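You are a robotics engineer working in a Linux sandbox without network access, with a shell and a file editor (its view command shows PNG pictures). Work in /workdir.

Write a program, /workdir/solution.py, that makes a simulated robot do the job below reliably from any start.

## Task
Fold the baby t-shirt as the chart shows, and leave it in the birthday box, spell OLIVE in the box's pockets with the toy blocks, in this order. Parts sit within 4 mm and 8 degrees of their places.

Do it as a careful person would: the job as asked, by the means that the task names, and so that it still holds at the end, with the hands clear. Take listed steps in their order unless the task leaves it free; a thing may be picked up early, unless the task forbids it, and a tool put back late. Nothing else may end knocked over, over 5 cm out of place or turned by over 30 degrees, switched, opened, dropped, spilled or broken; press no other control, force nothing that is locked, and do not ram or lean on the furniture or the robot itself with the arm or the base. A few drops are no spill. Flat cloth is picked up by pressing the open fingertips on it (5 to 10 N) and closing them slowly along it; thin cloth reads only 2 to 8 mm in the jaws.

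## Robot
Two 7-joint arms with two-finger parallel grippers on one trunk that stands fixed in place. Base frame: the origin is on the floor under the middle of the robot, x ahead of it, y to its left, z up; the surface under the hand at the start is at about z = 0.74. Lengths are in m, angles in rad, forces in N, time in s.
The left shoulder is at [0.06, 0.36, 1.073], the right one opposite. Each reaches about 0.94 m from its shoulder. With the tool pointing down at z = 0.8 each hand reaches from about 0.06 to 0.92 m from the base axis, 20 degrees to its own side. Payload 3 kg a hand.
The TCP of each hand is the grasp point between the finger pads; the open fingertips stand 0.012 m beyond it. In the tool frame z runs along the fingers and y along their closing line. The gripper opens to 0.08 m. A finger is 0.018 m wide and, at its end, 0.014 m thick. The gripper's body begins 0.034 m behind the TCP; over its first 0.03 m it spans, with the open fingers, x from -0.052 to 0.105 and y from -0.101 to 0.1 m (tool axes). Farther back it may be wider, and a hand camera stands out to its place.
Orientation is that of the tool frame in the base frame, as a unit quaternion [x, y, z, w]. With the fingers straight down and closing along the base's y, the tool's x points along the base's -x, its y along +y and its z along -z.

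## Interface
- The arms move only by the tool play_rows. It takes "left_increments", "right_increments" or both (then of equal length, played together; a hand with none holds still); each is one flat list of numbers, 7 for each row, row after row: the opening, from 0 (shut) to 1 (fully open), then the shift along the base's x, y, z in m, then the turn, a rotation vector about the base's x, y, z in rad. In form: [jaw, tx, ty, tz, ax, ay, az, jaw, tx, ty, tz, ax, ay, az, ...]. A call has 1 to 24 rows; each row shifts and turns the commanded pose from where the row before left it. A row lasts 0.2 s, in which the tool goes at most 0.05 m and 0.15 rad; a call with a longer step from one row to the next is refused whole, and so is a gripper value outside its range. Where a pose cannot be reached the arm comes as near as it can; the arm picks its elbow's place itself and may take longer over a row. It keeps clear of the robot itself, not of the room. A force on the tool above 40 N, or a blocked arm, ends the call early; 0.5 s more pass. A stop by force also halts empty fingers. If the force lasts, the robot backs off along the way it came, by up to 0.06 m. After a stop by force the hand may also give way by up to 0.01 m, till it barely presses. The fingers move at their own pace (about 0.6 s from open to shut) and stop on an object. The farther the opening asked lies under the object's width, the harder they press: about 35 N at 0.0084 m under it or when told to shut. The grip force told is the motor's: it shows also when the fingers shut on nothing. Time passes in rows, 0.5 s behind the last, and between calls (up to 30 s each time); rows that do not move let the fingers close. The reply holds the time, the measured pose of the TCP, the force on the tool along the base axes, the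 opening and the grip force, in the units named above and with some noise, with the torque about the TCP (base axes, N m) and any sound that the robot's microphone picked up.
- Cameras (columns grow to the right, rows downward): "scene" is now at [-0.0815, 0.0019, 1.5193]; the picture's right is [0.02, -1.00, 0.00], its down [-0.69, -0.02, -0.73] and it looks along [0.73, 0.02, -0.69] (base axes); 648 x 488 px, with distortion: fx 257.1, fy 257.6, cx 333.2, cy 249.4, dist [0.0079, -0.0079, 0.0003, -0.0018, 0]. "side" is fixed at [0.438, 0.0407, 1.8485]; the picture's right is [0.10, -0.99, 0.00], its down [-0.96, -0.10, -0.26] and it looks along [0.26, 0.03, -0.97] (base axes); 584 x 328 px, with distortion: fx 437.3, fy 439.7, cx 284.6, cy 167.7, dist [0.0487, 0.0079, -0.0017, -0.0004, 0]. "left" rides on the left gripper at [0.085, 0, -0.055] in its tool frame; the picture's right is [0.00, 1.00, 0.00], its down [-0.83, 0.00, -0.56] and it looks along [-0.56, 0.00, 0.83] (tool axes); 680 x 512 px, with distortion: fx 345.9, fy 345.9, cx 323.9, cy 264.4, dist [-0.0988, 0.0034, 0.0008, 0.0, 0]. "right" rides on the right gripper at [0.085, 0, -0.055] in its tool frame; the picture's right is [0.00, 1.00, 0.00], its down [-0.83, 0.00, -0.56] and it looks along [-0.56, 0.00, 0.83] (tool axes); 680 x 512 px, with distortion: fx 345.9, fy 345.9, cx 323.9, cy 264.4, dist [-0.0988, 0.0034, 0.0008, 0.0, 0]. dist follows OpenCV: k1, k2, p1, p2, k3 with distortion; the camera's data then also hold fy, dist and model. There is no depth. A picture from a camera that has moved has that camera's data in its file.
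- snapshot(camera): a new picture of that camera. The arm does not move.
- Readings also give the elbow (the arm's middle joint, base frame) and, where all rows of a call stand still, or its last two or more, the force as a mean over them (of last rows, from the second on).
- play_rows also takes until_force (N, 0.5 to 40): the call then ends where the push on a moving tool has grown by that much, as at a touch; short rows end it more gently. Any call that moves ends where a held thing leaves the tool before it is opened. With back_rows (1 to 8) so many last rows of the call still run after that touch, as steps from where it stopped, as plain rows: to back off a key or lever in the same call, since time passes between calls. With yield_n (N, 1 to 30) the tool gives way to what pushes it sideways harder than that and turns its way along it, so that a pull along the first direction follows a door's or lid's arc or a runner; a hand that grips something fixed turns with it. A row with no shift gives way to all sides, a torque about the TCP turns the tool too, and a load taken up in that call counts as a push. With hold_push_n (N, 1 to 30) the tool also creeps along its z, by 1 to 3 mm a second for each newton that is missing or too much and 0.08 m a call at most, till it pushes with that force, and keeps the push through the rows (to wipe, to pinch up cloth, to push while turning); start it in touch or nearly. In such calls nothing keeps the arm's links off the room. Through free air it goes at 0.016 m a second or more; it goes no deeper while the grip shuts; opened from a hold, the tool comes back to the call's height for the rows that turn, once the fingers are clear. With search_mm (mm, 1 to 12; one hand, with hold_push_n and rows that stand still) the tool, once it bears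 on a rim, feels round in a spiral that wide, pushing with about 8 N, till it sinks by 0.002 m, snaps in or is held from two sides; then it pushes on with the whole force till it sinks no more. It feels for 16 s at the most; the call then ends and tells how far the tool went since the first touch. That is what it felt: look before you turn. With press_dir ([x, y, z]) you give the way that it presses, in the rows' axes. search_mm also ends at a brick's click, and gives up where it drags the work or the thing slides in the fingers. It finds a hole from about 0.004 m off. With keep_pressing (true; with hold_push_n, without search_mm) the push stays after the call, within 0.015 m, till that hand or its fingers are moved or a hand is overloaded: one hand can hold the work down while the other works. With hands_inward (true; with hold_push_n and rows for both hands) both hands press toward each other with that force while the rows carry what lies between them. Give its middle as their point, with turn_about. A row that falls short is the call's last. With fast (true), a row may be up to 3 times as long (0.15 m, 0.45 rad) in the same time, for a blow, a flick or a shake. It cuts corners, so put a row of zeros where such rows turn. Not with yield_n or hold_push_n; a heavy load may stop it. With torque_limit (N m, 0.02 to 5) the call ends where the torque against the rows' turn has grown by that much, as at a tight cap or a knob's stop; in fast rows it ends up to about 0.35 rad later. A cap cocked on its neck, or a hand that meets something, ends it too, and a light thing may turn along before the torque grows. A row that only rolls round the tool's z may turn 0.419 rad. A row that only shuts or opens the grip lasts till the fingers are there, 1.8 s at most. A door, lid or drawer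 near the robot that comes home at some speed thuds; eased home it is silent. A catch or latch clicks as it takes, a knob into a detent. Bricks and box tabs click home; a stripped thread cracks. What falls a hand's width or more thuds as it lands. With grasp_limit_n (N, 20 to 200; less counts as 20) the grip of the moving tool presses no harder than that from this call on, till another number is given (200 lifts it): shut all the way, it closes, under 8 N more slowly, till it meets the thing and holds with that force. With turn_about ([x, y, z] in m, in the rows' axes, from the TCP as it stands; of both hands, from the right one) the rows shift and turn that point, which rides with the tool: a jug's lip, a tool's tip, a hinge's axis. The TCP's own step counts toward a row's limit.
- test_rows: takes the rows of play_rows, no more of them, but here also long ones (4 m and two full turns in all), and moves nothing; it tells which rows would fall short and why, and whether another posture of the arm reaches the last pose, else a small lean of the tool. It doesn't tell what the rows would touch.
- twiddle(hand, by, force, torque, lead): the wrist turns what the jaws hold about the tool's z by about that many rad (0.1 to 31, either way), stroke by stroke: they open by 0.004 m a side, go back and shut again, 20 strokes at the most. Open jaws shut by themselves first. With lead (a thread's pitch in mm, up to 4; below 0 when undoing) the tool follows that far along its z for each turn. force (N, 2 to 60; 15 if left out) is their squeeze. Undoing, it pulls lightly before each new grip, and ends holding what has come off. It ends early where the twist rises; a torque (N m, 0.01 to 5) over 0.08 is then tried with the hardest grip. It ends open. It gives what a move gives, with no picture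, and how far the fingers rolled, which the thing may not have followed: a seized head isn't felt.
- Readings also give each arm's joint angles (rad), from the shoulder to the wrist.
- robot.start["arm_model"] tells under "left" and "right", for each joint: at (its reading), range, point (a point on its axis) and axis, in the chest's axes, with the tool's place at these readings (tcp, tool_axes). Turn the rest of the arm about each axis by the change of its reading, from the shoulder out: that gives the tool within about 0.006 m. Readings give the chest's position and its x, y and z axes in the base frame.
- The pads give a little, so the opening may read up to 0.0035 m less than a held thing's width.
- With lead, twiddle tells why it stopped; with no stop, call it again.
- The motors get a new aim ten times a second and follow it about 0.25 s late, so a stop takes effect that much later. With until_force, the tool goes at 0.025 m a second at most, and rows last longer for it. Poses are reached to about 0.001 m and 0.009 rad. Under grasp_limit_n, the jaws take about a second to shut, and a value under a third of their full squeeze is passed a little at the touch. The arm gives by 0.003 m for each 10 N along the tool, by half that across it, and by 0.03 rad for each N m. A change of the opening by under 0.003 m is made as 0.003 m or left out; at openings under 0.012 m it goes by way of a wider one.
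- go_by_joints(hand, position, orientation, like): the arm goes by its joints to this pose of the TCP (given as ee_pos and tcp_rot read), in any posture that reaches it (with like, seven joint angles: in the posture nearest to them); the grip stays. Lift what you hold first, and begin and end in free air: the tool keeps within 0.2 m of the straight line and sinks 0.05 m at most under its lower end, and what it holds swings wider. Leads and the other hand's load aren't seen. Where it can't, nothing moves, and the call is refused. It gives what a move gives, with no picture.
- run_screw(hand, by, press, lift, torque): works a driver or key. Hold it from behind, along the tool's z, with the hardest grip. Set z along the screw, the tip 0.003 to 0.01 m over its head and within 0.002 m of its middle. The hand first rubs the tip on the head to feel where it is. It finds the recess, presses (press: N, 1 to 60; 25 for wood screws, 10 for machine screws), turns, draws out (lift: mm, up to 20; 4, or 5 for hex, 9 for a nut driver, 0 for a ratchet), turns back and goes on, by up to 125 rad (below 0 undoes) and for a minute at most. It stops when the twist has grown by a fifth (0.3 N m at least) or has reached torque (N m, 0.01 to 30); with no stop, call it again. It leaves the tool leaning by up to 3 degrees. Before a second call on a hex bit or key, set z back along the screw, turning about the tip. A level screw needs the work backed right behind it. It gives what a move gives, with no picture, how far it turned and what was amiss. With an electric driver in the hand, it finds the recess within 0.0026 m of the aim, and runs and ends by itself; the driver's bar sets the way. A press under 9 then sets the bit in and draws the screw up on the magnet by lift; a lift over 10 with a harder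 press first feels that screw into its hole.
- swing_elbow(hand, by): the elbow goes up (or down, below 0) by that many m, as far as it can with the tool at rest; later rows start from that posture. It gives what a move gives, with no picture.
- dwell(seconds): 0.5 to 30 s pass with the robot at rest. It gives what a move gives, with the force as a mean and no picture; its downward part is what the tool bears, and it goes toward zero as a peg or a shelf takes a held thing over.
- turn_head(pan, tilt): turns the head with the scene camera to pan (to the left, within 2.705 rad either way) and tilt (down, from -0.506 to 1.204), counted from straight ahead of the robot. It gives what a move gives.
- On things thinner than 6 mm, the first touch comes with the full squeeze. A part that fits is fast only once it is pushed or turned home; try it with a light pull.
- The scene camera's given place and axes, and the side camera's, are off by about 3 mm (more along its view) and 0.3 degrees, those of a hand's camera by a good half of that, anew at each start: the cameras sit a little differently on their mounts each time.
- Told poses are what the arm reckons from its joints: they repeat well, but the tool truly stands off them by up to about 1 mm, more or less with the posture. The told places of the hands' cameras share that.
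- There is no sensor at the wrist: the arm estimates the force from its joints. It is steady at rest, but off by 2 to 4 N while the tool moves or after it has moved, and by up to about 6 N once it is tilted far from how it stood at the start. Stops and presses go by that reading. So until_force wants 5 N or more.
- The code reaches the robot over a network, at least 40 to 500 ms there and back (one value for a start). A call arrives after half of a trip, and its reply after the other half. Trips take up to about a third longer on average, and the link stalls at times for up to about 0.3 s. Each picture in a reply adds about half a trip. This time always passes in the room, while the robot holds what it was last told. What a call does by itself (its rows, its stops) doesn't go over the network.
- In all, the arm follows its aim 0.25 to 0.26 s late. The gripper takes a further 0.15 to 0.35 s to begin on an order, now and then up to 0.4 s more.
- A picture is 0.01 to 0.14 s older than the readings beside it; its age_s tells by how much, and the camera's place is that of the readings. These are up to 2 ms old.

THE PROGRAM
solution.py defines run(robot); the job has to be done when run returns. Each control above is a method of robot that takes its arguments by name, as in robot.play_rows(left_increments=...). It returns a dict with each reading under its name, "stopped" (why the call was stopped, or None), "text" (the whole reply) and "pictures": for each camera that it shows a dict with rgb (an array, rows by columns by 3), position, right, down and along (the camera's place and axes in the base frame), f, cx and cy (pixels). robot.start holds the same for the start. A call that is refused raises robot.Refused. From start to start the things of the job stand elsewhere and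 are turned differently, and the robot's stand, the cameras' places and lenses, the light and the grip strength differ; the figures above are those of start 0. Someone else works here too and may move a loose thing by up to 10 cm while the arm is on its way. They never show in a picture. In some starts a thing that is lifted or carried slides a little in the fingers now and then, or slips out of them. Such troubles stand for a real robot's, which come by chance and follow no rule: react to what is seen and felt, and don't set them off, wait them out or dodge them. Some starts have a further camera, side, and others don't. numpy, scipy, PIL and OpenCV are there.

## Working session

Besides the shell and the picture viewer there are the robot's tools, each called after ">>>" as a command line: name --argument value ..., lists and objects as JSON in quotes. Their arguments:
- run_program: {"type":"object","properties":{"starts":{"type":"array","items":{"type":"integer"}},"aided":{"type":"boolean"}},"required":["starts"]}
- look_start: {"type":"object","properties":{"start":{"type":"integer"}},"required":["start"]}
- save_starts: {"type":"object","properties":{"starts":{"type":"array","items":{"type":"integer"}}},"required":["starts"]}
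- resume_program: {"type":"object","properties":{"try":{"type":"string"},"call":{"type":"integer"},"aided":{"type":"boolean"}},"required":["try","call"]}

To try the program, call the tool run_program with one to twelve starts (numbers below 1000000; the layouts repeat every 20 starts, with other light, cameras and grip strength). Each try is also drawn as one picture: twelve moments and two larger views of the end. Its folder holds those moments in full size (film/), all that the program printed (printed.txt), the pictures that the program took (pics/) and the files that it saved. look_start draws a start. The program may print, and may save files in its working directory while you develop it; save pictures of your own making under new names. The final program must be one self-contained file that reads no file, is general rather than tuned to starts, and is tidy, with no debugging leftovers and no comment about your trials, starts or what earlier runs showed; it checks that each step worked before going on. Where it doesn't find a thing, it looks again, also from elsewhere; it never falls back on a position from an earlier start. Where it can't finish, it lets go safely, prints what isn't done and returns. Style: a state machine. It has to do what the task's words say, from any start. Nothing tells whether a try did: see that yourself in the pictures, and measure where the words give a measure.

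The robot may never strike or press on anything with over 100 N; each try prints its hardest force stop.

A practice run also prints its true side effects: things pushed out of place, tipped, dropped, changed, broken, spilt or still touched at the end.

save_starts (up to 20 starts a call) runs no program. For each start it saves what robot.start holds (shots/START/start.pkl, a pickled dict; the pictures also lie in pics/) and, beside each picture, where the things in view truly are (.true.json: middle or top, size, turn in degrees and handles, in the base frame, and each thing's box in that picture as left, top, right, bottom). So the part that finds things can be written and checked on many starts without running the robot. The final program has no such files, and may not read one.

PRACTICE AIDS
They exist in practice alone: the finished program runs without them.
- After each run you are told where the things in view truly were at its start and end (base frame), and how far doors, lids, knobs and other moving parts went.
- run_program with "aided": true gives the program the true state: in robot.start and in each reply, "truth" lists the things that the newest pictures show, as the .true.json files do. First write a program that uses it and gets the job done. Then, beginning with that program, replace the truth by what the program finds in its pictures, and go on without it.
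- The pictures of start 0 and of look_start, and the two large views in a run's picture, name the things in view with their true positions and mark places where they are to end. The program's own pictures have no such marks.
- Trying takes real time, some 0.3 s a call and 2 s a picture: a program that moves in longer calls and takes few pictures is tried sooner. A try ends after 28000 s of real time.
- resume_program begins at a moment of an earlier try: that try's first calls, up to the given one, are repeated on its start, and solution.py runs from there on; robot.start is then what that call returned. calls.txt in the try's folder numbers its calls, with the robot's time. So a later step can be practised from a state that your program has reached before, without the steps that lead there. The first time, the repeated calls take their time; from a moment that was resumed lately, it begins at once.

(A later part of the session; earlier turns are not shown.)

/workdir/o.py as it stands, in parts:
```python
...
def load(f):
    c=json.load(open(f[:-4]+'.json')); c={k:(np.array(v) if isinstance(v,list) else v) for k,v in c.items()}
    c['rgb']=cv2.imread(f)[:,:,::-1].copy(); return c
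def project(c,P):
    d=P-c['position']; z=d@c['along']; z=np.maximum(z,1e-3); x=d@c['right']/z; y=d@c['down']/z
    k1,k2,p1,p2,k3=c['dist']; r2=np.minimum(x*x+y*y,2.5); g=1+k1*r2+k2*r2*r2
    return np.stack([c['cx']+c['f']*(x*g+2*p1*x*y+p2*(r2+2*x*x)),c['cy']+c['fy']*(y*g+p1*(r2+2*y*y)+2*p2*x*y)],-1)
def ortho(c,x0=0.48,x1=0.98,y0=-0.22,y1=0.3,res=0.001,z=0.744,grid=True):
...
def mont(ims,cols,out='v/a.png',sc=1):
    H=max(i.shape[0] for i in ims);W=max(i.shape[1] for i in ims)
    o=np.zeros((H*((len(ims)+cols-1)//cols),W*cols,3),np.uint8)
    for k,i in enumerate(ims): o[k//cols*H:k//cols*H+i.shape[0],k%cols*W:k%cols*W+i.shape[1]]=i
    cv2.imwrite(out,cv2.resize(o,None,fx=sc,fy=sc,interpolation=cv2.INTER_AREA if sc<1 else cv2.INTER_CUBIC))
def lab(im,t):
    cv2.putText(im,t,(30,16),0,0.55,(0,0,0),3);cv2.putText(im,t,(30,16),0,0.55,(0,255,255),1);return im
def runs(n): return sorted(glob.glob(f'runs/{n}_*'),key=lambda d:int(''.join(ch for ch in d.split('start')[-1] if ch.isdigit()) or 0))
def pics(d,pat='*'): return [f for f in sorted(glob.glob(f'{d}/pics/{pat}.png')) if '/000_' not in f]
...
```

```bash
cd /workdir; for s in 0 1 2 11; do cut -c1-230 runs/008_start$s/log.txt | grep -v '^   shirt' | sed -n '1,22p'; done; python3 o.py 008 6 0.5 left:-3:o left:-1:o
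```

```text
exp 0 {'c': 0.1, 'lean': 0, 'tidy': 1, 'seq': '', 'sl': 0.03, 'hu': 0.014, 's4': 'pinch', 'firm': False, 'w': 0.078}
[down] t=5.1 stop=None r [0.738, 0.0088, 0.7576] w 0.0238 F [0.2, -0.6, 1.2] g 0.1 | l [0.6909, 0.1578, 0.7574] w 0.0242 F [-1.0, -1.0, 0.2] g 0.0
[shut] t=11.0 stop=None r [0.7383, 0.0089, 0.7557] w 0.0055 F [-1.1, -0.2, 3.8] g 5.5 | l [0.6907, 0.1571, 0.756] w 0.0017 F [-1.3, -1.1, 4.0] g 35.0
[up] t=14.4 stop=None l [0.4489, 0.1846, 1.0963] w 0.0017 F [1.3, -1.6, -0.5] g 35.2 | r [0.4495, -0.0952, 1.0277] w 0.0054 F [0.7, 0.4, 1.7] g 5.1
[laid] t=18.5 stop=None l [0.8454, 0.1855, 0.7642] w 0.0017 F [-1.2, -1.5, -0.2] g 35.3 | r [0.7749, -0.0945, 0.7635] w 0.0054 F [-0.3, 0.9, 0.8] g 5.5
[down] t=27.8 stop=None r [0.779, -0.067, 0.7582] w 0.0204 F [0.0, -0.7, 4.1] g 0.1
[shut] t=33.8 stop=None r [0.7793, -0.0669, 0.7582] w 0.0012 F [0.6, 0.2, 3.8] g 0.7
[pulled] t=35.6 stop=None r [0.8147, -0.0785, 0.7765] w 0.001 F [-0.6, -0.1, 1.7] g 0.1
sleeve [0.854 0.189] [0.841 0.12 ] hem [ 0.782 -0.076]
G {'left': (array([0.84058386, 0.16099987]), array([0.64271537, 0.12005424])), 'right': (array([ 0.77132901, -0.06391158]), array([ 0.75047047, -0.09077294]))}
[down] t=45.9 stop=None l [0.8408, 0.1602, 0.7574] w 0.0238 F [-1.4, -0.6, 0.3] g 0.1 | r [0.7712, -0.064, 0.7584] w 0.0239 F [0.7, 1.0, 3.9] g 0.2
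[shut] t=48.1 stop=None l [0.841, 0.1598, 0.7565] w 0.0022 F [-1.4, 0.0, 4.3] g 34.7 | r [0.7716, -0.0649, 0.7577] w 0.0 F [1.0, -0.5, 4.3] g 27.3
[folded] t=52.9 stop=None l [0.6428, 0.119, 0.7668] w 0.0022 F [0.1, -1.2, 0.8] g 35.4 | r [0.7493, -0.0916, 0.767] w 0.0 F [1.2, -1.1, 0.9] g 27.5
edge [0.75288 0.09392] [0.94388706 0.33026841]
shift 0.08300000000000002
[down] t=63.0 stop=None l [0.7133, 0.1709, 0.7603] w 0.0281 F [-1.0, -0.3, 1.7] g 0.0 | r [0.7806, -0.023, 0.7592] w 0.028 F [0.4, 0.7, -0.3] g 0.1
[shut] t=69.0 stop=None l [0.7132, 0.1711, 0.7579] w 0.0023 F [-0.6, 0.1, 4.0] g 14.6 | r [0.7808, -0.0217, 0.7569] w 0.0034 F [0.7, -1.2, 4.0] g 23.1
[shifted] t=70.4 stop=None l [0.7291, 0.1705, 0.7621] w 0.0023 F [-1.4, -0.3, 0.8] g 14.6 | r [0.7875, -0.0232, 0.7628] w 0.0034 F [0.5, 0.0, 1.1] g 23.0
edge [0.75808 0.08904] [0.95151877 0.30759069]
sleeve [0.506 0.132] [0.508 0.04 ] hem [ 0.607 -0.133]
G {'left': (array([0.51465013, 0.10218096]), array([0.65659019, 0.14806491])), 'right': (array([ 0.61030588, -0.11721801]), array([ 0.70746145, -0.08581122]))}
[down] t=86.1 stop=None l [0.5143, 0.1019, 0.7569] w 0.0242 F [-1.0, 0.4, 0.7] g 0.0 | r [0.6105, -0.1166, 0.7564] w 0.0242 F [1.1, -1.0, 1.3] g 0.0
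exp 1 {'c': 0.3, 'lean': 0, 'tidy': 1, 'seq': '', 'sl': 0.03, 'hu': 0.014, 's4': 'pinch', 'firm': False, 'w': 0.078}
[down] t=5.1 stop=None r [0.7377, 0.0085, 0.7575] w 0.0237 F [-0.8, -0.8, 1.3] g 0.0 | l [0.6898, 0.1568, 0.7579] w 0.0237 F [0.0, 0.2, 2.4] g 0.0
[shut] t=6.7 stop=None r [0.738, 0.0081, 0.7561] w 0.0029 F [-1.3, -0.9, 4.5] g 40.0 | l [0.6898, 0.1568, 0.757] w 0.0017 F [0.6, -0.8, 3.5] g 40.0
[up] t=10.3 stop=None l [0.4495, 0.1846, 1.0997] w 0.0017 F [0.4, -1.5, 0.7] g 40.4 | r [0.4496, -0.0946, 1.0288] w 0.0029 F [-1.1, 1.3, 0.6] g 40.0
[laid] t=14.4 stop=None l [0.8452, 0.1858, 0.7616] w 0.0017 F [-0.5, -2.3, 1.9] g 40.2 | r [0.7753, -0.0945, 0.762] w 0.0029 F [-0.1, 0.0, 0.6] g 39.7
[down] t=25.2 stop=None r [0.7632, -0.073, 0.7576] w 0.0197 F [-0.2, -0.6, 2.6] g 0.0
[shut] t=31.3 stop=None r [0.7638, -0.0725, 0.7571] w 0.0 F [0.9, -0.2, 3.9] g 0.5
[pulled] t=33.5 stop=None r [0.8206, -0.0939, 0.763] w 0.0 F [-0.3, 0.6, -0.5] g 0.2
sleeve [0.858 0.18 ] [0.843 0.111] hem [ 0.766 -0.081]
G {'left': (array([0.8438097 , 0.15238415]), array([0.64023312, 0.11774374])), 'right': (array([ 0.75576489, -0.06854036]), array([ 0.74257022, -0.10034804]))}
[down] t=45.6 stop=None l [0.8435, 0.1525, 0.7574] w 0.0235 F [0.6, -0.5, 4.9] g 0.1 | r [0.7556, -0.0678, 0.7571] w 0.0239 F [-0.4, -0.3, 1.5] g 0.1
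[shut] t=47.2 stop=None l [0.843, 0.1524, 0.7576] w 0.0021 F [0.7, -1.7, 3.3] g 40.0 | r [0.7561, -0.0674, 0.7564] w 0.0021 F [-1.2, -0.3, 4.1] g 40.1
[folded] t=51.7 stop=None l [0.6404, 0.1154, 0.7675] w 0.0021 F [0.6, -0.5, 2.2] g 39.7 | r [0.7423, -0.1006, 0.7664] w 0.0021 F [-0.9, -0.2, 0.7] g 40.1
edge [0.75108 0.05312] [0.98423471 0.1768673 ]
shift 0.07900000000000001
[down] t=63.6 stop=None l [0.7226, 0.1436, 0.7607] w 0.0279 F [1.5, -0.7, 2.7] g 0.1 | r [0.7607, -0.0731, 0.7602] w 0.0279 F [-0.4, -0.8, 1.0] g 0.2
[shut] t=66.4 stop=None l [0.7225, 0.1441, 0.7584] w 0.0042 F [0.5, -0.7, 3.9] g 29.9 | r [0.7618, -0.073, 0.7565] w 0.0036 F [-0.3, -1.4, 4.2] g 25.7
[shifted] t=68.4 stop=None l [0.781, 0.144, 0.7629] w 0.0042 F [-0.7, -0.4, 1.4] g 29.5 | r [0.8123, -0.0722, 0.7627] w 0.0036 F [-1.4, -1.6, -0.5] g 25.6
edge [0.80064 0.05624] [0.9951991  0.09787113]
sleeve [0.505 0.129] [0.515 0.108] hem [ 0.606 -0.128]
G {'left': (array([0.52646901, 0.10657052]), array([0.75522312, 0.12906695])), 'right': (array([ 0.6125914 , -0.11328424]), array([ 0.71357889, -0.1033528 ]))}
[down] t=85.1 stop=None l [0.5262, 0.1067, 0.7574] w 0.0241 F [-0.2, -1.8, 1.7] g 0.0 | r [0.6127, -0.1122, 0.757] w 0.0246 F [-0.5, -1.0, 1.1] g 0.0
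exp 2 {'c': 0.1, 'lean': 22, 'tidy': 1, 'seq': '', 'sl': 0.03, 'hu': 0.014, 's4': 'pinch', 'firm': False, 'w': 0.078}
[down] t=4.8 stop=None r [0.7386, 0.0078, 0.757] w 0.0238 F [-0.1, -0.3, 2.9] g 0.0 | l [0.6898, 0.1571, 0.7564] w 0.0238 F [-0.3, 1.9, 0.3] g 0.1
[shut] t=10.6 stop=None r [0.7385, 0.0079, 0.7568] w 0.0038 F [-0.7, 0.0, 4.3] g 8.2 | l [0.6898, 0.157, 0.7556] w 0.0018 F [0.0, 0.9, 3.2] g 29.2
[up] t=13.9 stop=None l [0.45, 0.1852, 1.0972] w 0.0018 F [0.8, -1.1, -0.4] g 29.3 | r [0.4492, -0.0951, 1.0297] w 0.0038 F [0.1, 0.7, 1.5] g 8.3
[laid] t=17.9 stop=None l [0.8452, 0.1855, 0.7643] w 0.0018 F [-0.7, -0.4, 0.9] g 29.3 | r [0.7759, -0.0955, 0.7619] w 0.0038 F [0.6, -0.5, 2.4] g 7.8
[down] t=28.0 stop=None r [0.8207, -0.0745, 0.8481] w 0.0199 F [-0.7, -0.7, 0.8] g 0.1
[shut] t=29.2 stop=None r [0.8205, -0.0744, 0.8472] w 0.0 F [-1.3, -0.1, 2.1] g 22.4
[pulled] t=30.1 stop=None r [0.8206, -0.0735, 0.8431] w 0.0 F [-0.2, -1.5, 0.9] g 22.4
sleeve [0.857 0.194] [0.857 0.189] hem [ 0.836 -0.074]
G {'left': (array([0.84390418, 0.16584863]), array([0.63448949, 0.11679834])), 'right': (array([ 0.82501806, -0.06219335]), array([ 0.75483617, -0.09175985]))}
[down] t=41.2 stop=None l [0.8438, 0.165, 0.8349] w 0.0238 F [0.1, 0.4, -0.5] g 0.0 | r [0.8191, -0.0668, 0.8449] w 0.0241 F [-0.5, -1.1, 0.7] g 0.1
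[shut] t=42.9 stop=None l [0.844, 0.1641, 0.832] w 0.0 F [0.0, 0.7, 0.4] g 22.4 | r [0.8184, -0.0655, 0.842] w 0.0 F [-0.9, -1.3, 1.1] g 23.0
[folded] t=47.2 stop=None l [0.635, 0.1167, 0.7683] w 0.0 F [0.7, -0.4, 1.5] g 22.7 | r [0.7549, -0.0923, 0.7685] w 0.0 F [-0.8, -1.3, 0.7] g 22.9
edge [0.82368 0.05364] [ 0.99204731 -0.12586554]
shift 0.085
[down] t=56.7 stop=None l [0.821, 0.1257, 0.7601] w 0.028 F [-0.9, 1.3, -0.1] g 0.0 | r [0.7906, -0.114, 0.759] w 0.028 F [0.4, -0.2, 1.5] g 0.0
[shut] t=59.0 stop=None l [0.8213, 0.1242, 0.7563] w 0.0035 F [-1.1, 1.1, 3.8] g 20.0 | r [0.7905, -0.1141, 0.7543] w 0.0 F [-0.1, -1.1, 1.6] g 22.8
[shifted] t=60.4 stop=None l [0.8318, 0.1255, 0.7618] w 0.0035 F [-0.4, 0.3, -0.2] g 19.5 | r [0.8068, -0.1126, 0.7636] w 0.0 F [-0.1, -0.4, 1.8] g 22.4
edge [0.81488 0.0068 ] [ 0.94313524 -0.33240925]
sleeve [0.519 0.149] [0.496 0.085] hem [ 0.607 -0.132]
G {'left': (array([0.51638264, 0.11806217]), array([0.82857541, 0.00802941])), 'right': (array([ 0.61919881, -0.12145538]), array([ 0.59829997, -0.11408956]))}
[down] t=70.7 stop=None l [0.5158, 0.1178, 0.7562] w 0.0245 F [-0.4, 1.1, -0.2] g 0.0 | r [0.6191, -0.1206, 0.7565] w 0.0241 F [-0.3, -1.0, 0.7] g 0.0
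exp 11 {'c': 0.0, 'lean': 22, 'tidy': 1, 'seq': '', 'sl': 0.03, 'hu': 0.035, 's4': 'pinch', 'firm': False, 'w': 0.078}
[down] t=5.0 stop=None r [0.7376, 0.0076, 0.7564] w 0.024 F [1.5, 1.3, 4.1] g 0.1 | l [0.6903, 0.1564, 0.757] w 0.024 F [0.0, -3.0, -0.8] g 0.0
[shut] t=7.5 stop=None r [0.7384, 0.0075, 0.7564] w 0.003 F [0.0, 1.2, 4.3] g 37.5 | l [0.6909, 0.1558, 0.7562] w 0.0016 F [-1.6, -2.5, 3.3] g 36.9
[up] t=11.1 stop=None l [0.4485, 0.1853, 1.0966] w 0.0016 F [-0.8, -3.5, -0.9] g 36.9 | r [0.4489, -0.0947, 1.029] w 0.003 F [-0.6, 2.8, 3.2] g 36.8
[laid] t=15.4 stop=None l [0.8449, 0.1842, 0.7619] w 0.0016 F [-0.6, -3.0, -0.4] g 36.8 | r [0.7755, -0.0955, 0.7614] w 0.003 F [0.6, 2.3, 4.5] g 37.2
[down] t=26.7 stop=None r [0.8095, -0.0802, 0.7581] w 0.02 F [0.4, 1.2, 2.0] g 0.1
[shut] t=32.8 stop=None r [0.81, -0.0794, 0.7571] w 0.0027 F [0.4, 0.8, 4.3] g 9.7
[pulled] t=35.4 stop=None r [0.8203, -0.089, 0.7722] w 0.0027 F [1.7, 3.0, 1.6] g 9.6
sleeve [0.86  0.176] [0.845 0.113] hem [ 0.844 -0.092]
G {'left': (array([0.84526893, 0.14866878]), array([0.64016565, 0.10913671])), 'right': (array([ 0.82952052, -0.05914662]), array([ 0.74518283, -0.08298747]))}
[down] t=47.3 stop=None l [0.8454, 0.149, 0.8354] w 0.0238 F [-1.6, -0.2, -1.8] g 0.0 | r [0.82, -0.0656, 0.8539] w 0.0238 F [0.9, 0.7, 3.6] g 0.0
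[shut] t=48.9 stop=None l [0.8455, 0.148, 0.8327] w 0.0 F [-0.7, -0.5, -2.0] g 28.9 | r [0.8201, -0.0655, 0.8527] w 0.0 F [-0.2, 1.1, 3.1] g 28.5
[folded] t=50.7 stop=None l [0.8373, 0.147, 0.7973] w 0.0 F [-0.4, 0.6, -1.0] g 28.7 | r [0.8218, -0.063, 0.8011] w 0.0 F [1.1, 1.6, 2.5] g 28.2
edge [0.8296  0.04748] [ 0.99980032 -0.01998301]
shift 0.08100000000000002
[down] t=62.7 stop=None l [0.8191, 0.1313, 0.7608] w 0.0281 F [-0.6, -0.8, -1.3] g 0.0 | r [0.8147, -0.0986, 0.7602] w 0.0281 F [0.9, 1.9, 3.3] g 0.1
[shut] t=68.8 stop=None l [0.8202, 0.1295, 0.7563] w 0.0035 F [-2.3, -1.2, 4.5] g 23.9 | r [0.8146, -0.0973, 0.7566] w 0.0 F [1.9, 0.7, 4.3] g 7.5
[shifted] t=70.4 stop=None l [0.8352, 0.1318, 0.7601] w 0.0032 F [0.2, 0.2, -2.6] g 24.2 | r [0.8305, -0.0986, 0.7633] w 0.0 F [-0.8, 1.2, 2.8] g 7.5
edge [0.83624 0.02328] [ 0.98712665 -0.15994057]
sleeve [0.515 0.136] [0.497 0.085] hem [ 0.599 -0.139]
G {'left': (array([0.51255932, 0.10504773]), array([0.86711902, 0.0475997 ])), 'right': (array([ 0.61249493, -0.10573009]), array([ 0.70574044, -0.12083832]))}
[down] t=81.2 stop=None l [0.5131, 0.1055, 0.7561] w 0.0243 F [-1.5, 0.1, -0.1] g 0.1 | r [0.6122, -0.1065, 0.7565] w 0.024 F [-0.6, 1.5, 2.4] g 0.1
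```

View /workdir/v/a.png

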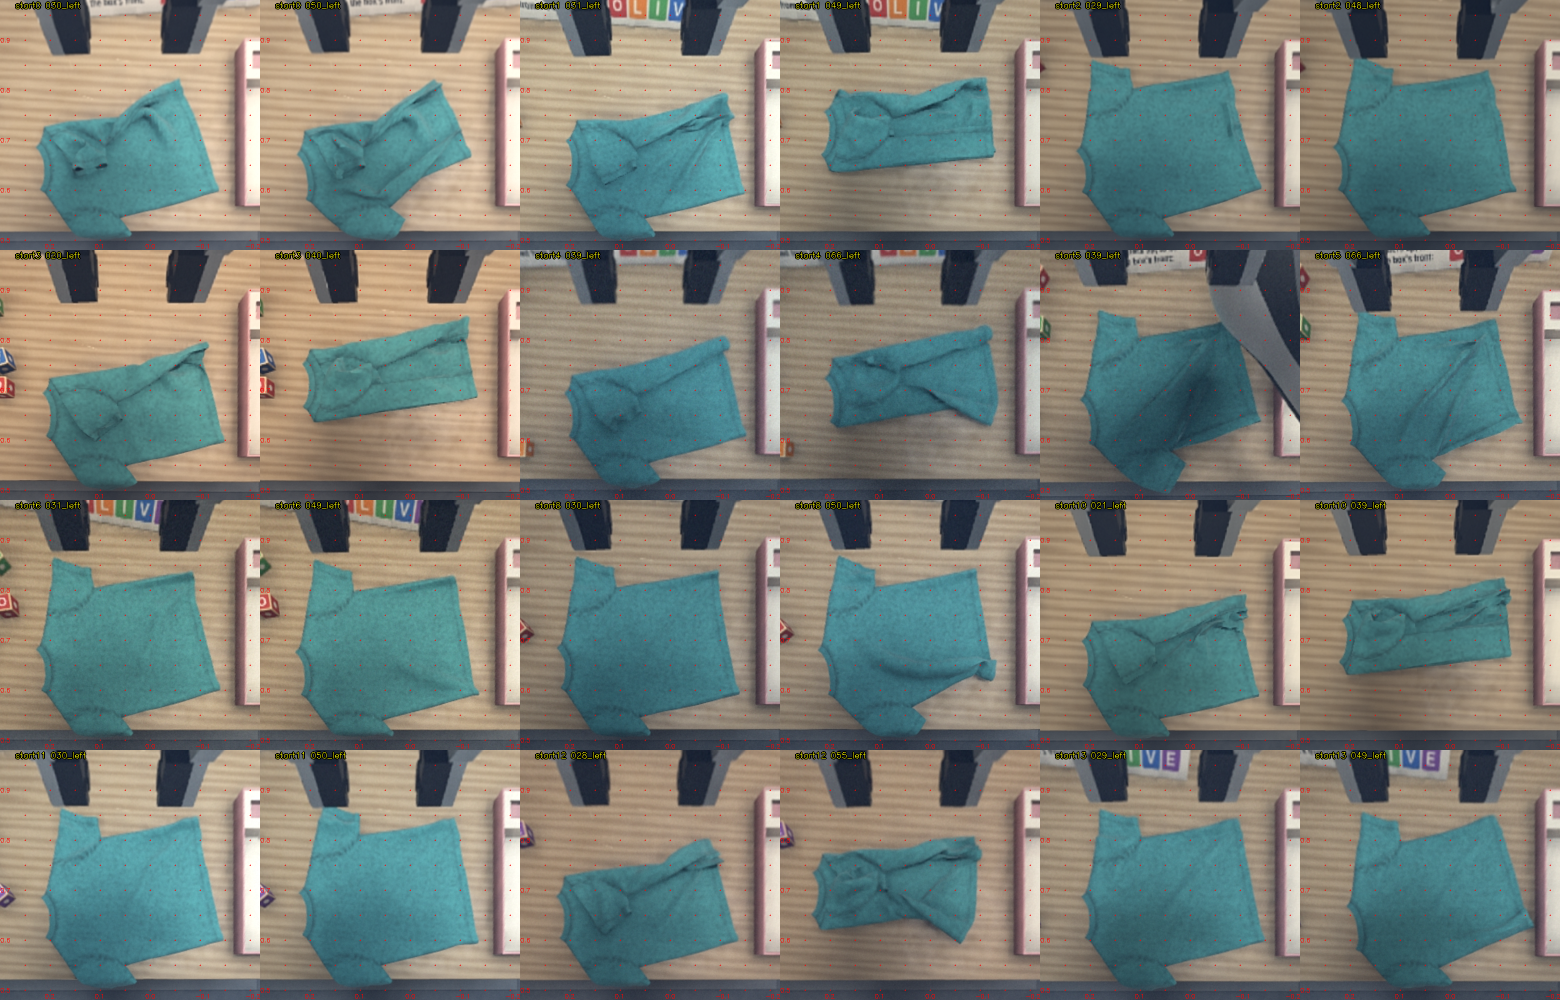

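```bash
cd /workdir; cat > t2.py <<'E'
import o,sys,cv2
ims=[]
for s in (1,3,10):
    fs=o.pics(f'runs/008_start{s}','*left')
    for f in (fs[-4],fs[-3],fs[-1]):
        ims.append(o.lab(o.ortho(o.load(f),x0=0.5,x1=0.89,y0=-0.17,y1=0.25,res=0.0008,z=0.748),f[9:]))
o.mont(ims,3)
E
python3 t2.py; for s in 3 10; do grep -v '^   shirt' runs/008_start$s/log.txt | cut -c1-200; done; tail -n1 runs/008_start*/log.txt | grep real
```

```text
exp 3 {'c': 0.1, 'lean': 0, 'tidy': 0, 'seq': '', 'sl': 0.03, 'hu': 0.014, 's4': 'pinch', 'firm': False, 'w': 0.078}
[down] t=4.9 stop=None r [0.7376, 0.0081, 0.7569] w 0.0243 F [0.7, 2.4, 2.6] g 0.1 | l [0.69, 0.1564, 0.7574] w 0.0239 F [-0.4, 0.3, 1.0] g 0.0
[shut] t=6.8 stop=None r [0.7379, 0.0081, 0.7565] w 0.0034 F [0.5, 2.3, 4.2] g 27.5 | l [0.69, 0.1562, 0.7566] w 0.0019 F [-0.6, 1.7, 3.4] g 28.1
[up] t=10.3 stop=None l [0.449, 0.1847, 1.0973] w 0.0019 F [-0.4, -0.4, 0.4] g 28.1 | r [0.4488, -0.0948, 1.0292] w 0.0034 F [0.7, 2.3, 1.4] g 28.4
[laid] t=14.3 stop=None l [0.8453, 0.1853, 0.7628] w 0.0019 F [1.4, -2.1, 0.0] g 28.2 | r [0.7751, -0.0946, 0.7622] w 0.0034 F [0.6, 3.5, 2.0] g 27.8
sleeve [0.861 0.169] [0.861 0.165] hem [ 0.763 -0.083]
G {'left': (array([0.84698739, 0.14129356]), array([0.63868234, 0.09966306])), 'right': (array([ 0.75241144, -0.07083931]), array([ 0.74702992, -0.10013884]))}
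[down] t=24.7 stop=None l [0.8476, 0.1425, 0.7568] w 0.0236 F [1.7, 0.7, 0.3] g 0.1 | r [0.7536, -0.07, 0.758] w 0.0243 F [0.8, 1.4, 3.5] g 0.0
[shut] t=27.2 stop=None l [0.848, 0.1421, 0.7568] w 0.0027 F [1.0, 1.2, 3.4] g 27.6 | r [0.7534, -0.0703, 0.7577] w 0.0 F [1.8, 1.6, 3.6] g 21.7
[folded] t=31.9 stop=None l [0.6378, 0.1, 0.7654] w 0.0027 F [0.9, -0.2, -0.2] g 27.9 | r [0.7456, -0.0996, 0.7657] w 0.0 F [-0.4, 2.5, 1.7] g 21.8
edge [0.74816 0.05536] [0.97800556 0.20857881]
shift 0.08300000000000002
[down] t=41.4 stop=None l [0.7171, 0.1472, 0.7605] w 0.0277 F [1.2, 0.7, -1.3] g 0.0 | r [0.7621, -0.0683, 0.7598] w 0.0281 F [2.6, 2.8, 1.0] g 0.0
[shut] t=43.2 stop=None l [0.7181, 0.1466, 0.7568] w 0.0053 F [1.7, 0.3, 3.1] g 19.6 | r [0.762, -0.0682, 0.7578] w 0.0049 F [2.3, 2.0, 4.2] g 18.8
[shifted] t=45.0 stop=None l [0.7821, 0.146, 0.7607] w 0.0053 F [-0.8, 0.6, -0.3] g 18.7 | r [0.8101, -0.0705, 0.7626] w 0.0049 F [0.2, 2.2, 2.4] g 18.6
edge [0.81016 0.06056] [0.98447913 0.17550169]
sleeve [0.52  0.113] [0.523 0.106] hem [ 0.643 -0.129]
G {'left': (array([0.54315947, 0.09232057]), array([0.7484872 , 0.12892405])), 'right': (array([ 0.64841881, -0.11381328]), array([ 0.72094269, -0.10088455]))}
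[down] t=61.9 stop=None l [0.5428, 0.0911, 0.7576] w 0.0243 F [-1.1, 0.7, -1.6] g 0.0 | r [0.6486, -0.1134, 0.7568] w 0.0239 F [-0.4, 2.6, 1.0] g 0.0
[shut] t=63.8 stop=None l [0.5433, 0.0911, 0.7547] w 0.0019 F [-1.7, 1.5, 5.3] g 28.1 | r [0.6487, -0.1134, 0.7554] w 0.0023 F [-1.0, 2.4, 4.6] g 27.7
[folded] t=67.8 stop=None l [0.7486, 0.1292, 0.7658] w 0.0019 F [-0.9, -0.7, 1.4] g 28.2 | r [0.7207, -0.1011, 0.7664] w 0.0023 F [0.5, 1.9, 2.0] g 27.9
real 514.4469985961914
exp 10 {'c': 0.2, 'lean': 22, 'tidy': 0, 'seq': '', 'sl': 0.03, 'hu': 0.014, 's4': 'press', 'firm': False, 'w': 0.078}
[down] t=5.0 stop=None r [0.7376, 0.0076, 0.7573] w 0.0238 F [1.7, 0.4, 1.6] g 0.1 | l [0.6897, 0.156, 0.7567] w 0.0241 F [-0.8, 0.8, 0.6] g 0.0
[shut] t=11.1 stop=None r [0.7381, 0.0078, 0.7564] w 0.0054 F [1.3, 0.3, 4.1] g 6.1 | l [0.69, 0.1563, 0.7554] w 0.0017 F [-1.0, 0.5, 3.7] g 37.1
[up] t=15.3 stop=None l [0.4505, 0.1843, 1.0988] w 0.0017 F [-0.8, -0.5, -0.5] g 37.1 | r [0.4499, -0.0946, 1.0281] w 0.0054 F [1.8, 1.6, 0.3] g 7.0
[laid] t=19.6 stop=None l [0.8456, 0.1843, 0.7626] w 0.0017 F [-1.9, -0.9, 1.8] g 37.4 | r [0.7753, -0.095, 0.7628] w 0.0054 F [-1.2, 1.6, 1.2] g 6.7
sleeve [0.859 0.178] [0.844 0.111] hem [ 0.786 -0.086]
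G {'left': (array([0.84463908, 0.15047248]), array([0.64279774, 0.11798186])), 'right': (array([ 0.77587672, -0.07344933]), array([ 0.7416105 , -0.09873681]))}
[down] t=32.0 stop=None l [0.8446, 0.1506, 0.7573] w 0.0238 F [-1.5, -0.2, 0.7] g 0.1 | r [0.7762, -0.0731, 0.7585] w 0.0244 F [1.1, 1.1, 1.6] g 0.0
[shut] t=34.4 stop=None l [0.8446, 0.1494, 0.7559] w 0.0019 F [-1.6, 0.9, 3.6] g 37.1 | r [0.7765, -0.073, 0.7576] w 0.0014 F [3.0, -0.7, 4.3] g 37.1
[folded] t=39.2 stop=None l [0.6425, 0.1184, 0.7664] w 0.0019 F [-0.6, 0.2, 0.0] g 37.2 | r [0.7404, -0.0991, 0.7647] w 0.0014 F [1.8, -0.6, -0.6] g 36.9
edge [0.75248 0.06116] [0.98259779 0.18574603]
shift 0.07700000000000001
[down] t=54.7 stop=None l [0.7149, 0.1512, 0.7614] w 0.0078 F [-1.5, -0.8, 0.5] g 0.0 | r [0.7557, -0.0648, 0.7618] w 0.0089 F [1.8, 2.4, 0.0] g 0.1
[shifted] t=56.8 stop=None l [0.766, 0.1508, 0.7563] w 0.0078 F [-1.3, -0.8, 4.0] g 0.0 | r [0.8015, -0.0652, 0.7571] w 0.0079 F [1.4, -1.4, 2.6] g 0.1
edge [0.79712 0.06116] [0.99132556 0.13142922]
sleeve [0.499 0.128] [ 0.589 -0.01 ] hem [ 0.601 -0.126]
G {'left': (array([0.52208892, 0.10724182]), array([0.74729596, 0.13709961])), 'right': (array([ 0.6070906 , -0.11107001]), array([ 0.72211819, -0.09581973]))}
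[down] t=69.6 stop=None l [0.5217, 0.1074, 0.7559] w 0.0238 F [-0.3, 0.3, 0.8] g 0.2 | r [0.6068, -0.1114, 0.7561] w 0.0239 F [0.0, 2.0, -0.5] g 0.1
[shut] t=72.1 stop=None l [0.5205, 0.106, 0.7544] w 0.002 F [-3.2, -0.6, 4.7] g 36.9 | r [0.6072, -0.1108, 0.7552] w 0.0022 F [0.8, -0.7, 3.6] g 37.6
[folded] t=76.3 stop=None l [0.7488, 0.1379, 0.7662] w 0.0019 F [-0.7, -0.8, -0.5] g 37.3 | r [0.7223, -0.0962, 0.7661] w 0.0022 F [2.5, 1.4, -1.0] g 36.8
real 518.3523285388947
real 573.3801453113556
real 597.0271501541138
real 518.3523285388947
real 456.01787424087524
real 548.3930702209473
real 477.1336386203766
real 380.49368023872375
real 514.4469985961914
real 583.6687545776367
real 497.60927653312683
real 465.0760087966919
real 520.5937197208405
```

View /workdir/v/a.png

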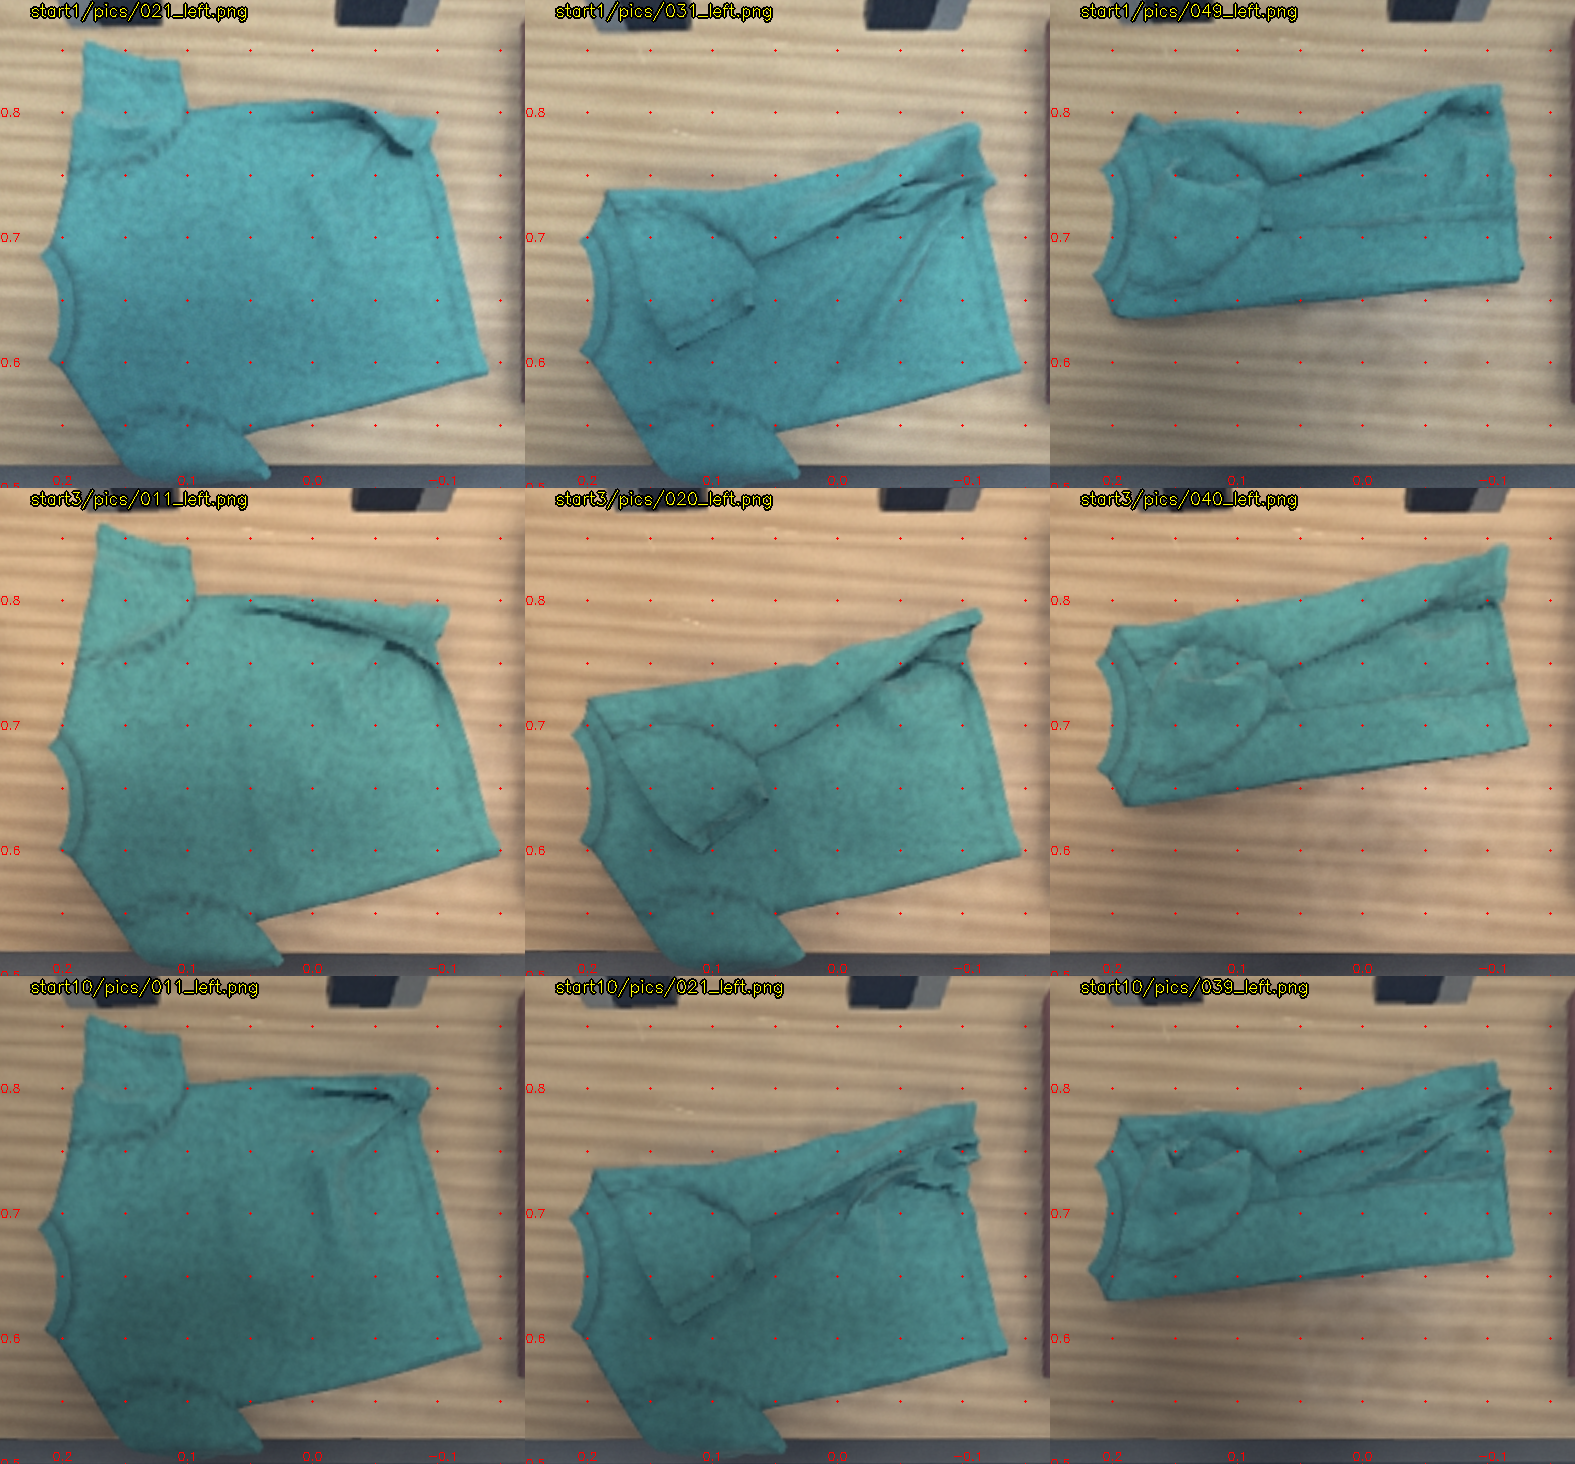

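```bash
cd /workdir; cat > t2.py <<'E'
import o,sys,cv2,json,numpy as np
ims=[]
for d in o.runs('008'):
    fs=o.pics(d,'*left')
    im=o.ortho(o.load(fs[0]),x0=0.70,x1=0.86,y0=-0.14,y1=0.02,res=0.0005,z=0.748)
    h=[l for l in open(d+'/log.txt') if 'own_corners' in l][0]; t=eval(h[h.index('{'):]); p=t['own_corners'][0]
    cv2.circle(im,(int((0.02-p[1])/0.0005),int((0.86-p[0])/0.0005)),4,(0,255,255),1)
    l=[l for l in open(d+'/log.txt') if 'shut' in l][0].split()
    ims.append(o.lab(im,d[9:]+' w'+l[8]+' g'+l[14]+f' z{p[2]}'))
o.mont(ims,4)
E
python3 t2.py; ls runs/002_start0/pics runs/003_start0/pics | grep png | tr '\n' ' '
```

```text
000_left.png 000_right.png 000_scene.png 000_side.png 002_right.png 005_left.png 007_left.png 010_left.png 014_right.png 015_scene.png 016_side.png 000_left.png 000_right.png 000_scene.png 000_side.png 006_left.png 009_side.png 011_right.png 018_right.png 020_scene.png 021_side.png 
```

View /workdir/v/a.png

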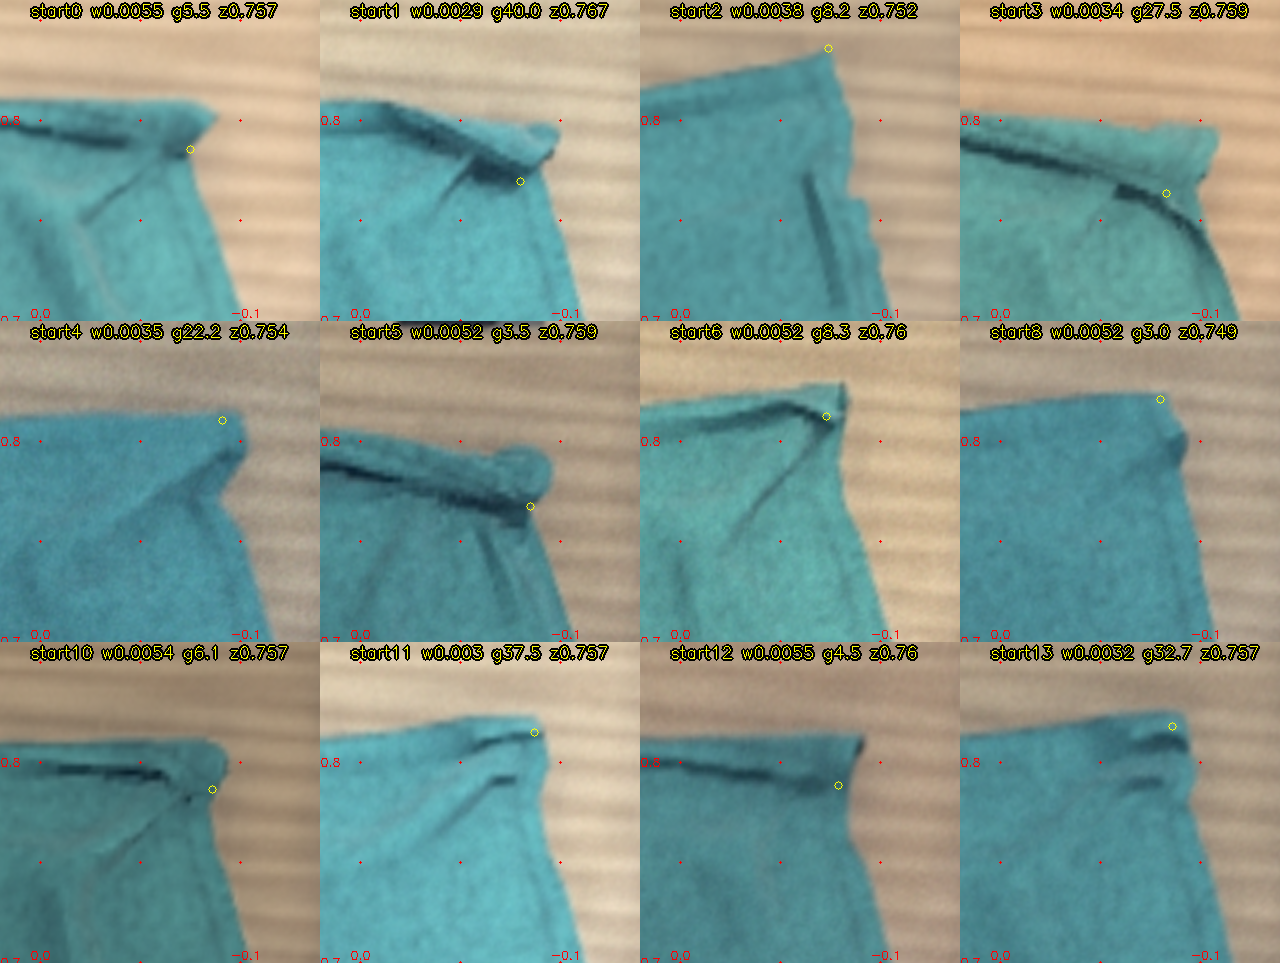

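```bash
cd /workdir; cat > t2.py <<'E'
import o,sys,cv2,json,numpy as np
ims=[]
for f in ['runs/002_start0/pics/002_right.png','runs/002_start0/pics/005_left.png','runs/002_start0/pics/007_left.png','runs/003_start0/pics/006_left.png']:
    c=o.load(f); im=c['rgb'][:,:,::-1].copy()
    u,v=o.project(c,np.array([0.75,0.05,0.75])).astype(int)
    for p in [[0.739,0.003,0.742],[0.78,0.033,0.762],[0.884,0.055,0.743],[0.702,0.172,0.741]]:
        cv2.circle(im,tuple(int(x) for x in o.project(c,np.array(p))),2,(0,255,255),-1)
    w=int(c['f']*0.14/np.linalg.norm(c['position']-[0.75,0.05,0.75]))
    im=im[max(v-w,0):v+w,max(u-w,0):u+w]; im=cv2.resize(cv2.rotate(im,cv2.ROTATE_180),(700,700),interpolation=cv2.INTER_CUBIC)
    g=cv2.createCLAHE(2.0,(4,4)); l=cv2.cvtColor(im,cv2.COLOR_BGR2LAB); l[...,0]=g.apply(l[...,0]); im=cv2.cvtColor(l,cv2.COLOR_LAB2BGR)
    ims.append(o.lab(im,f[5:]+str(c['position'].round(2))))
o.mont(ims,2)
E
python3 t2.py
```

```text
(no output)
```

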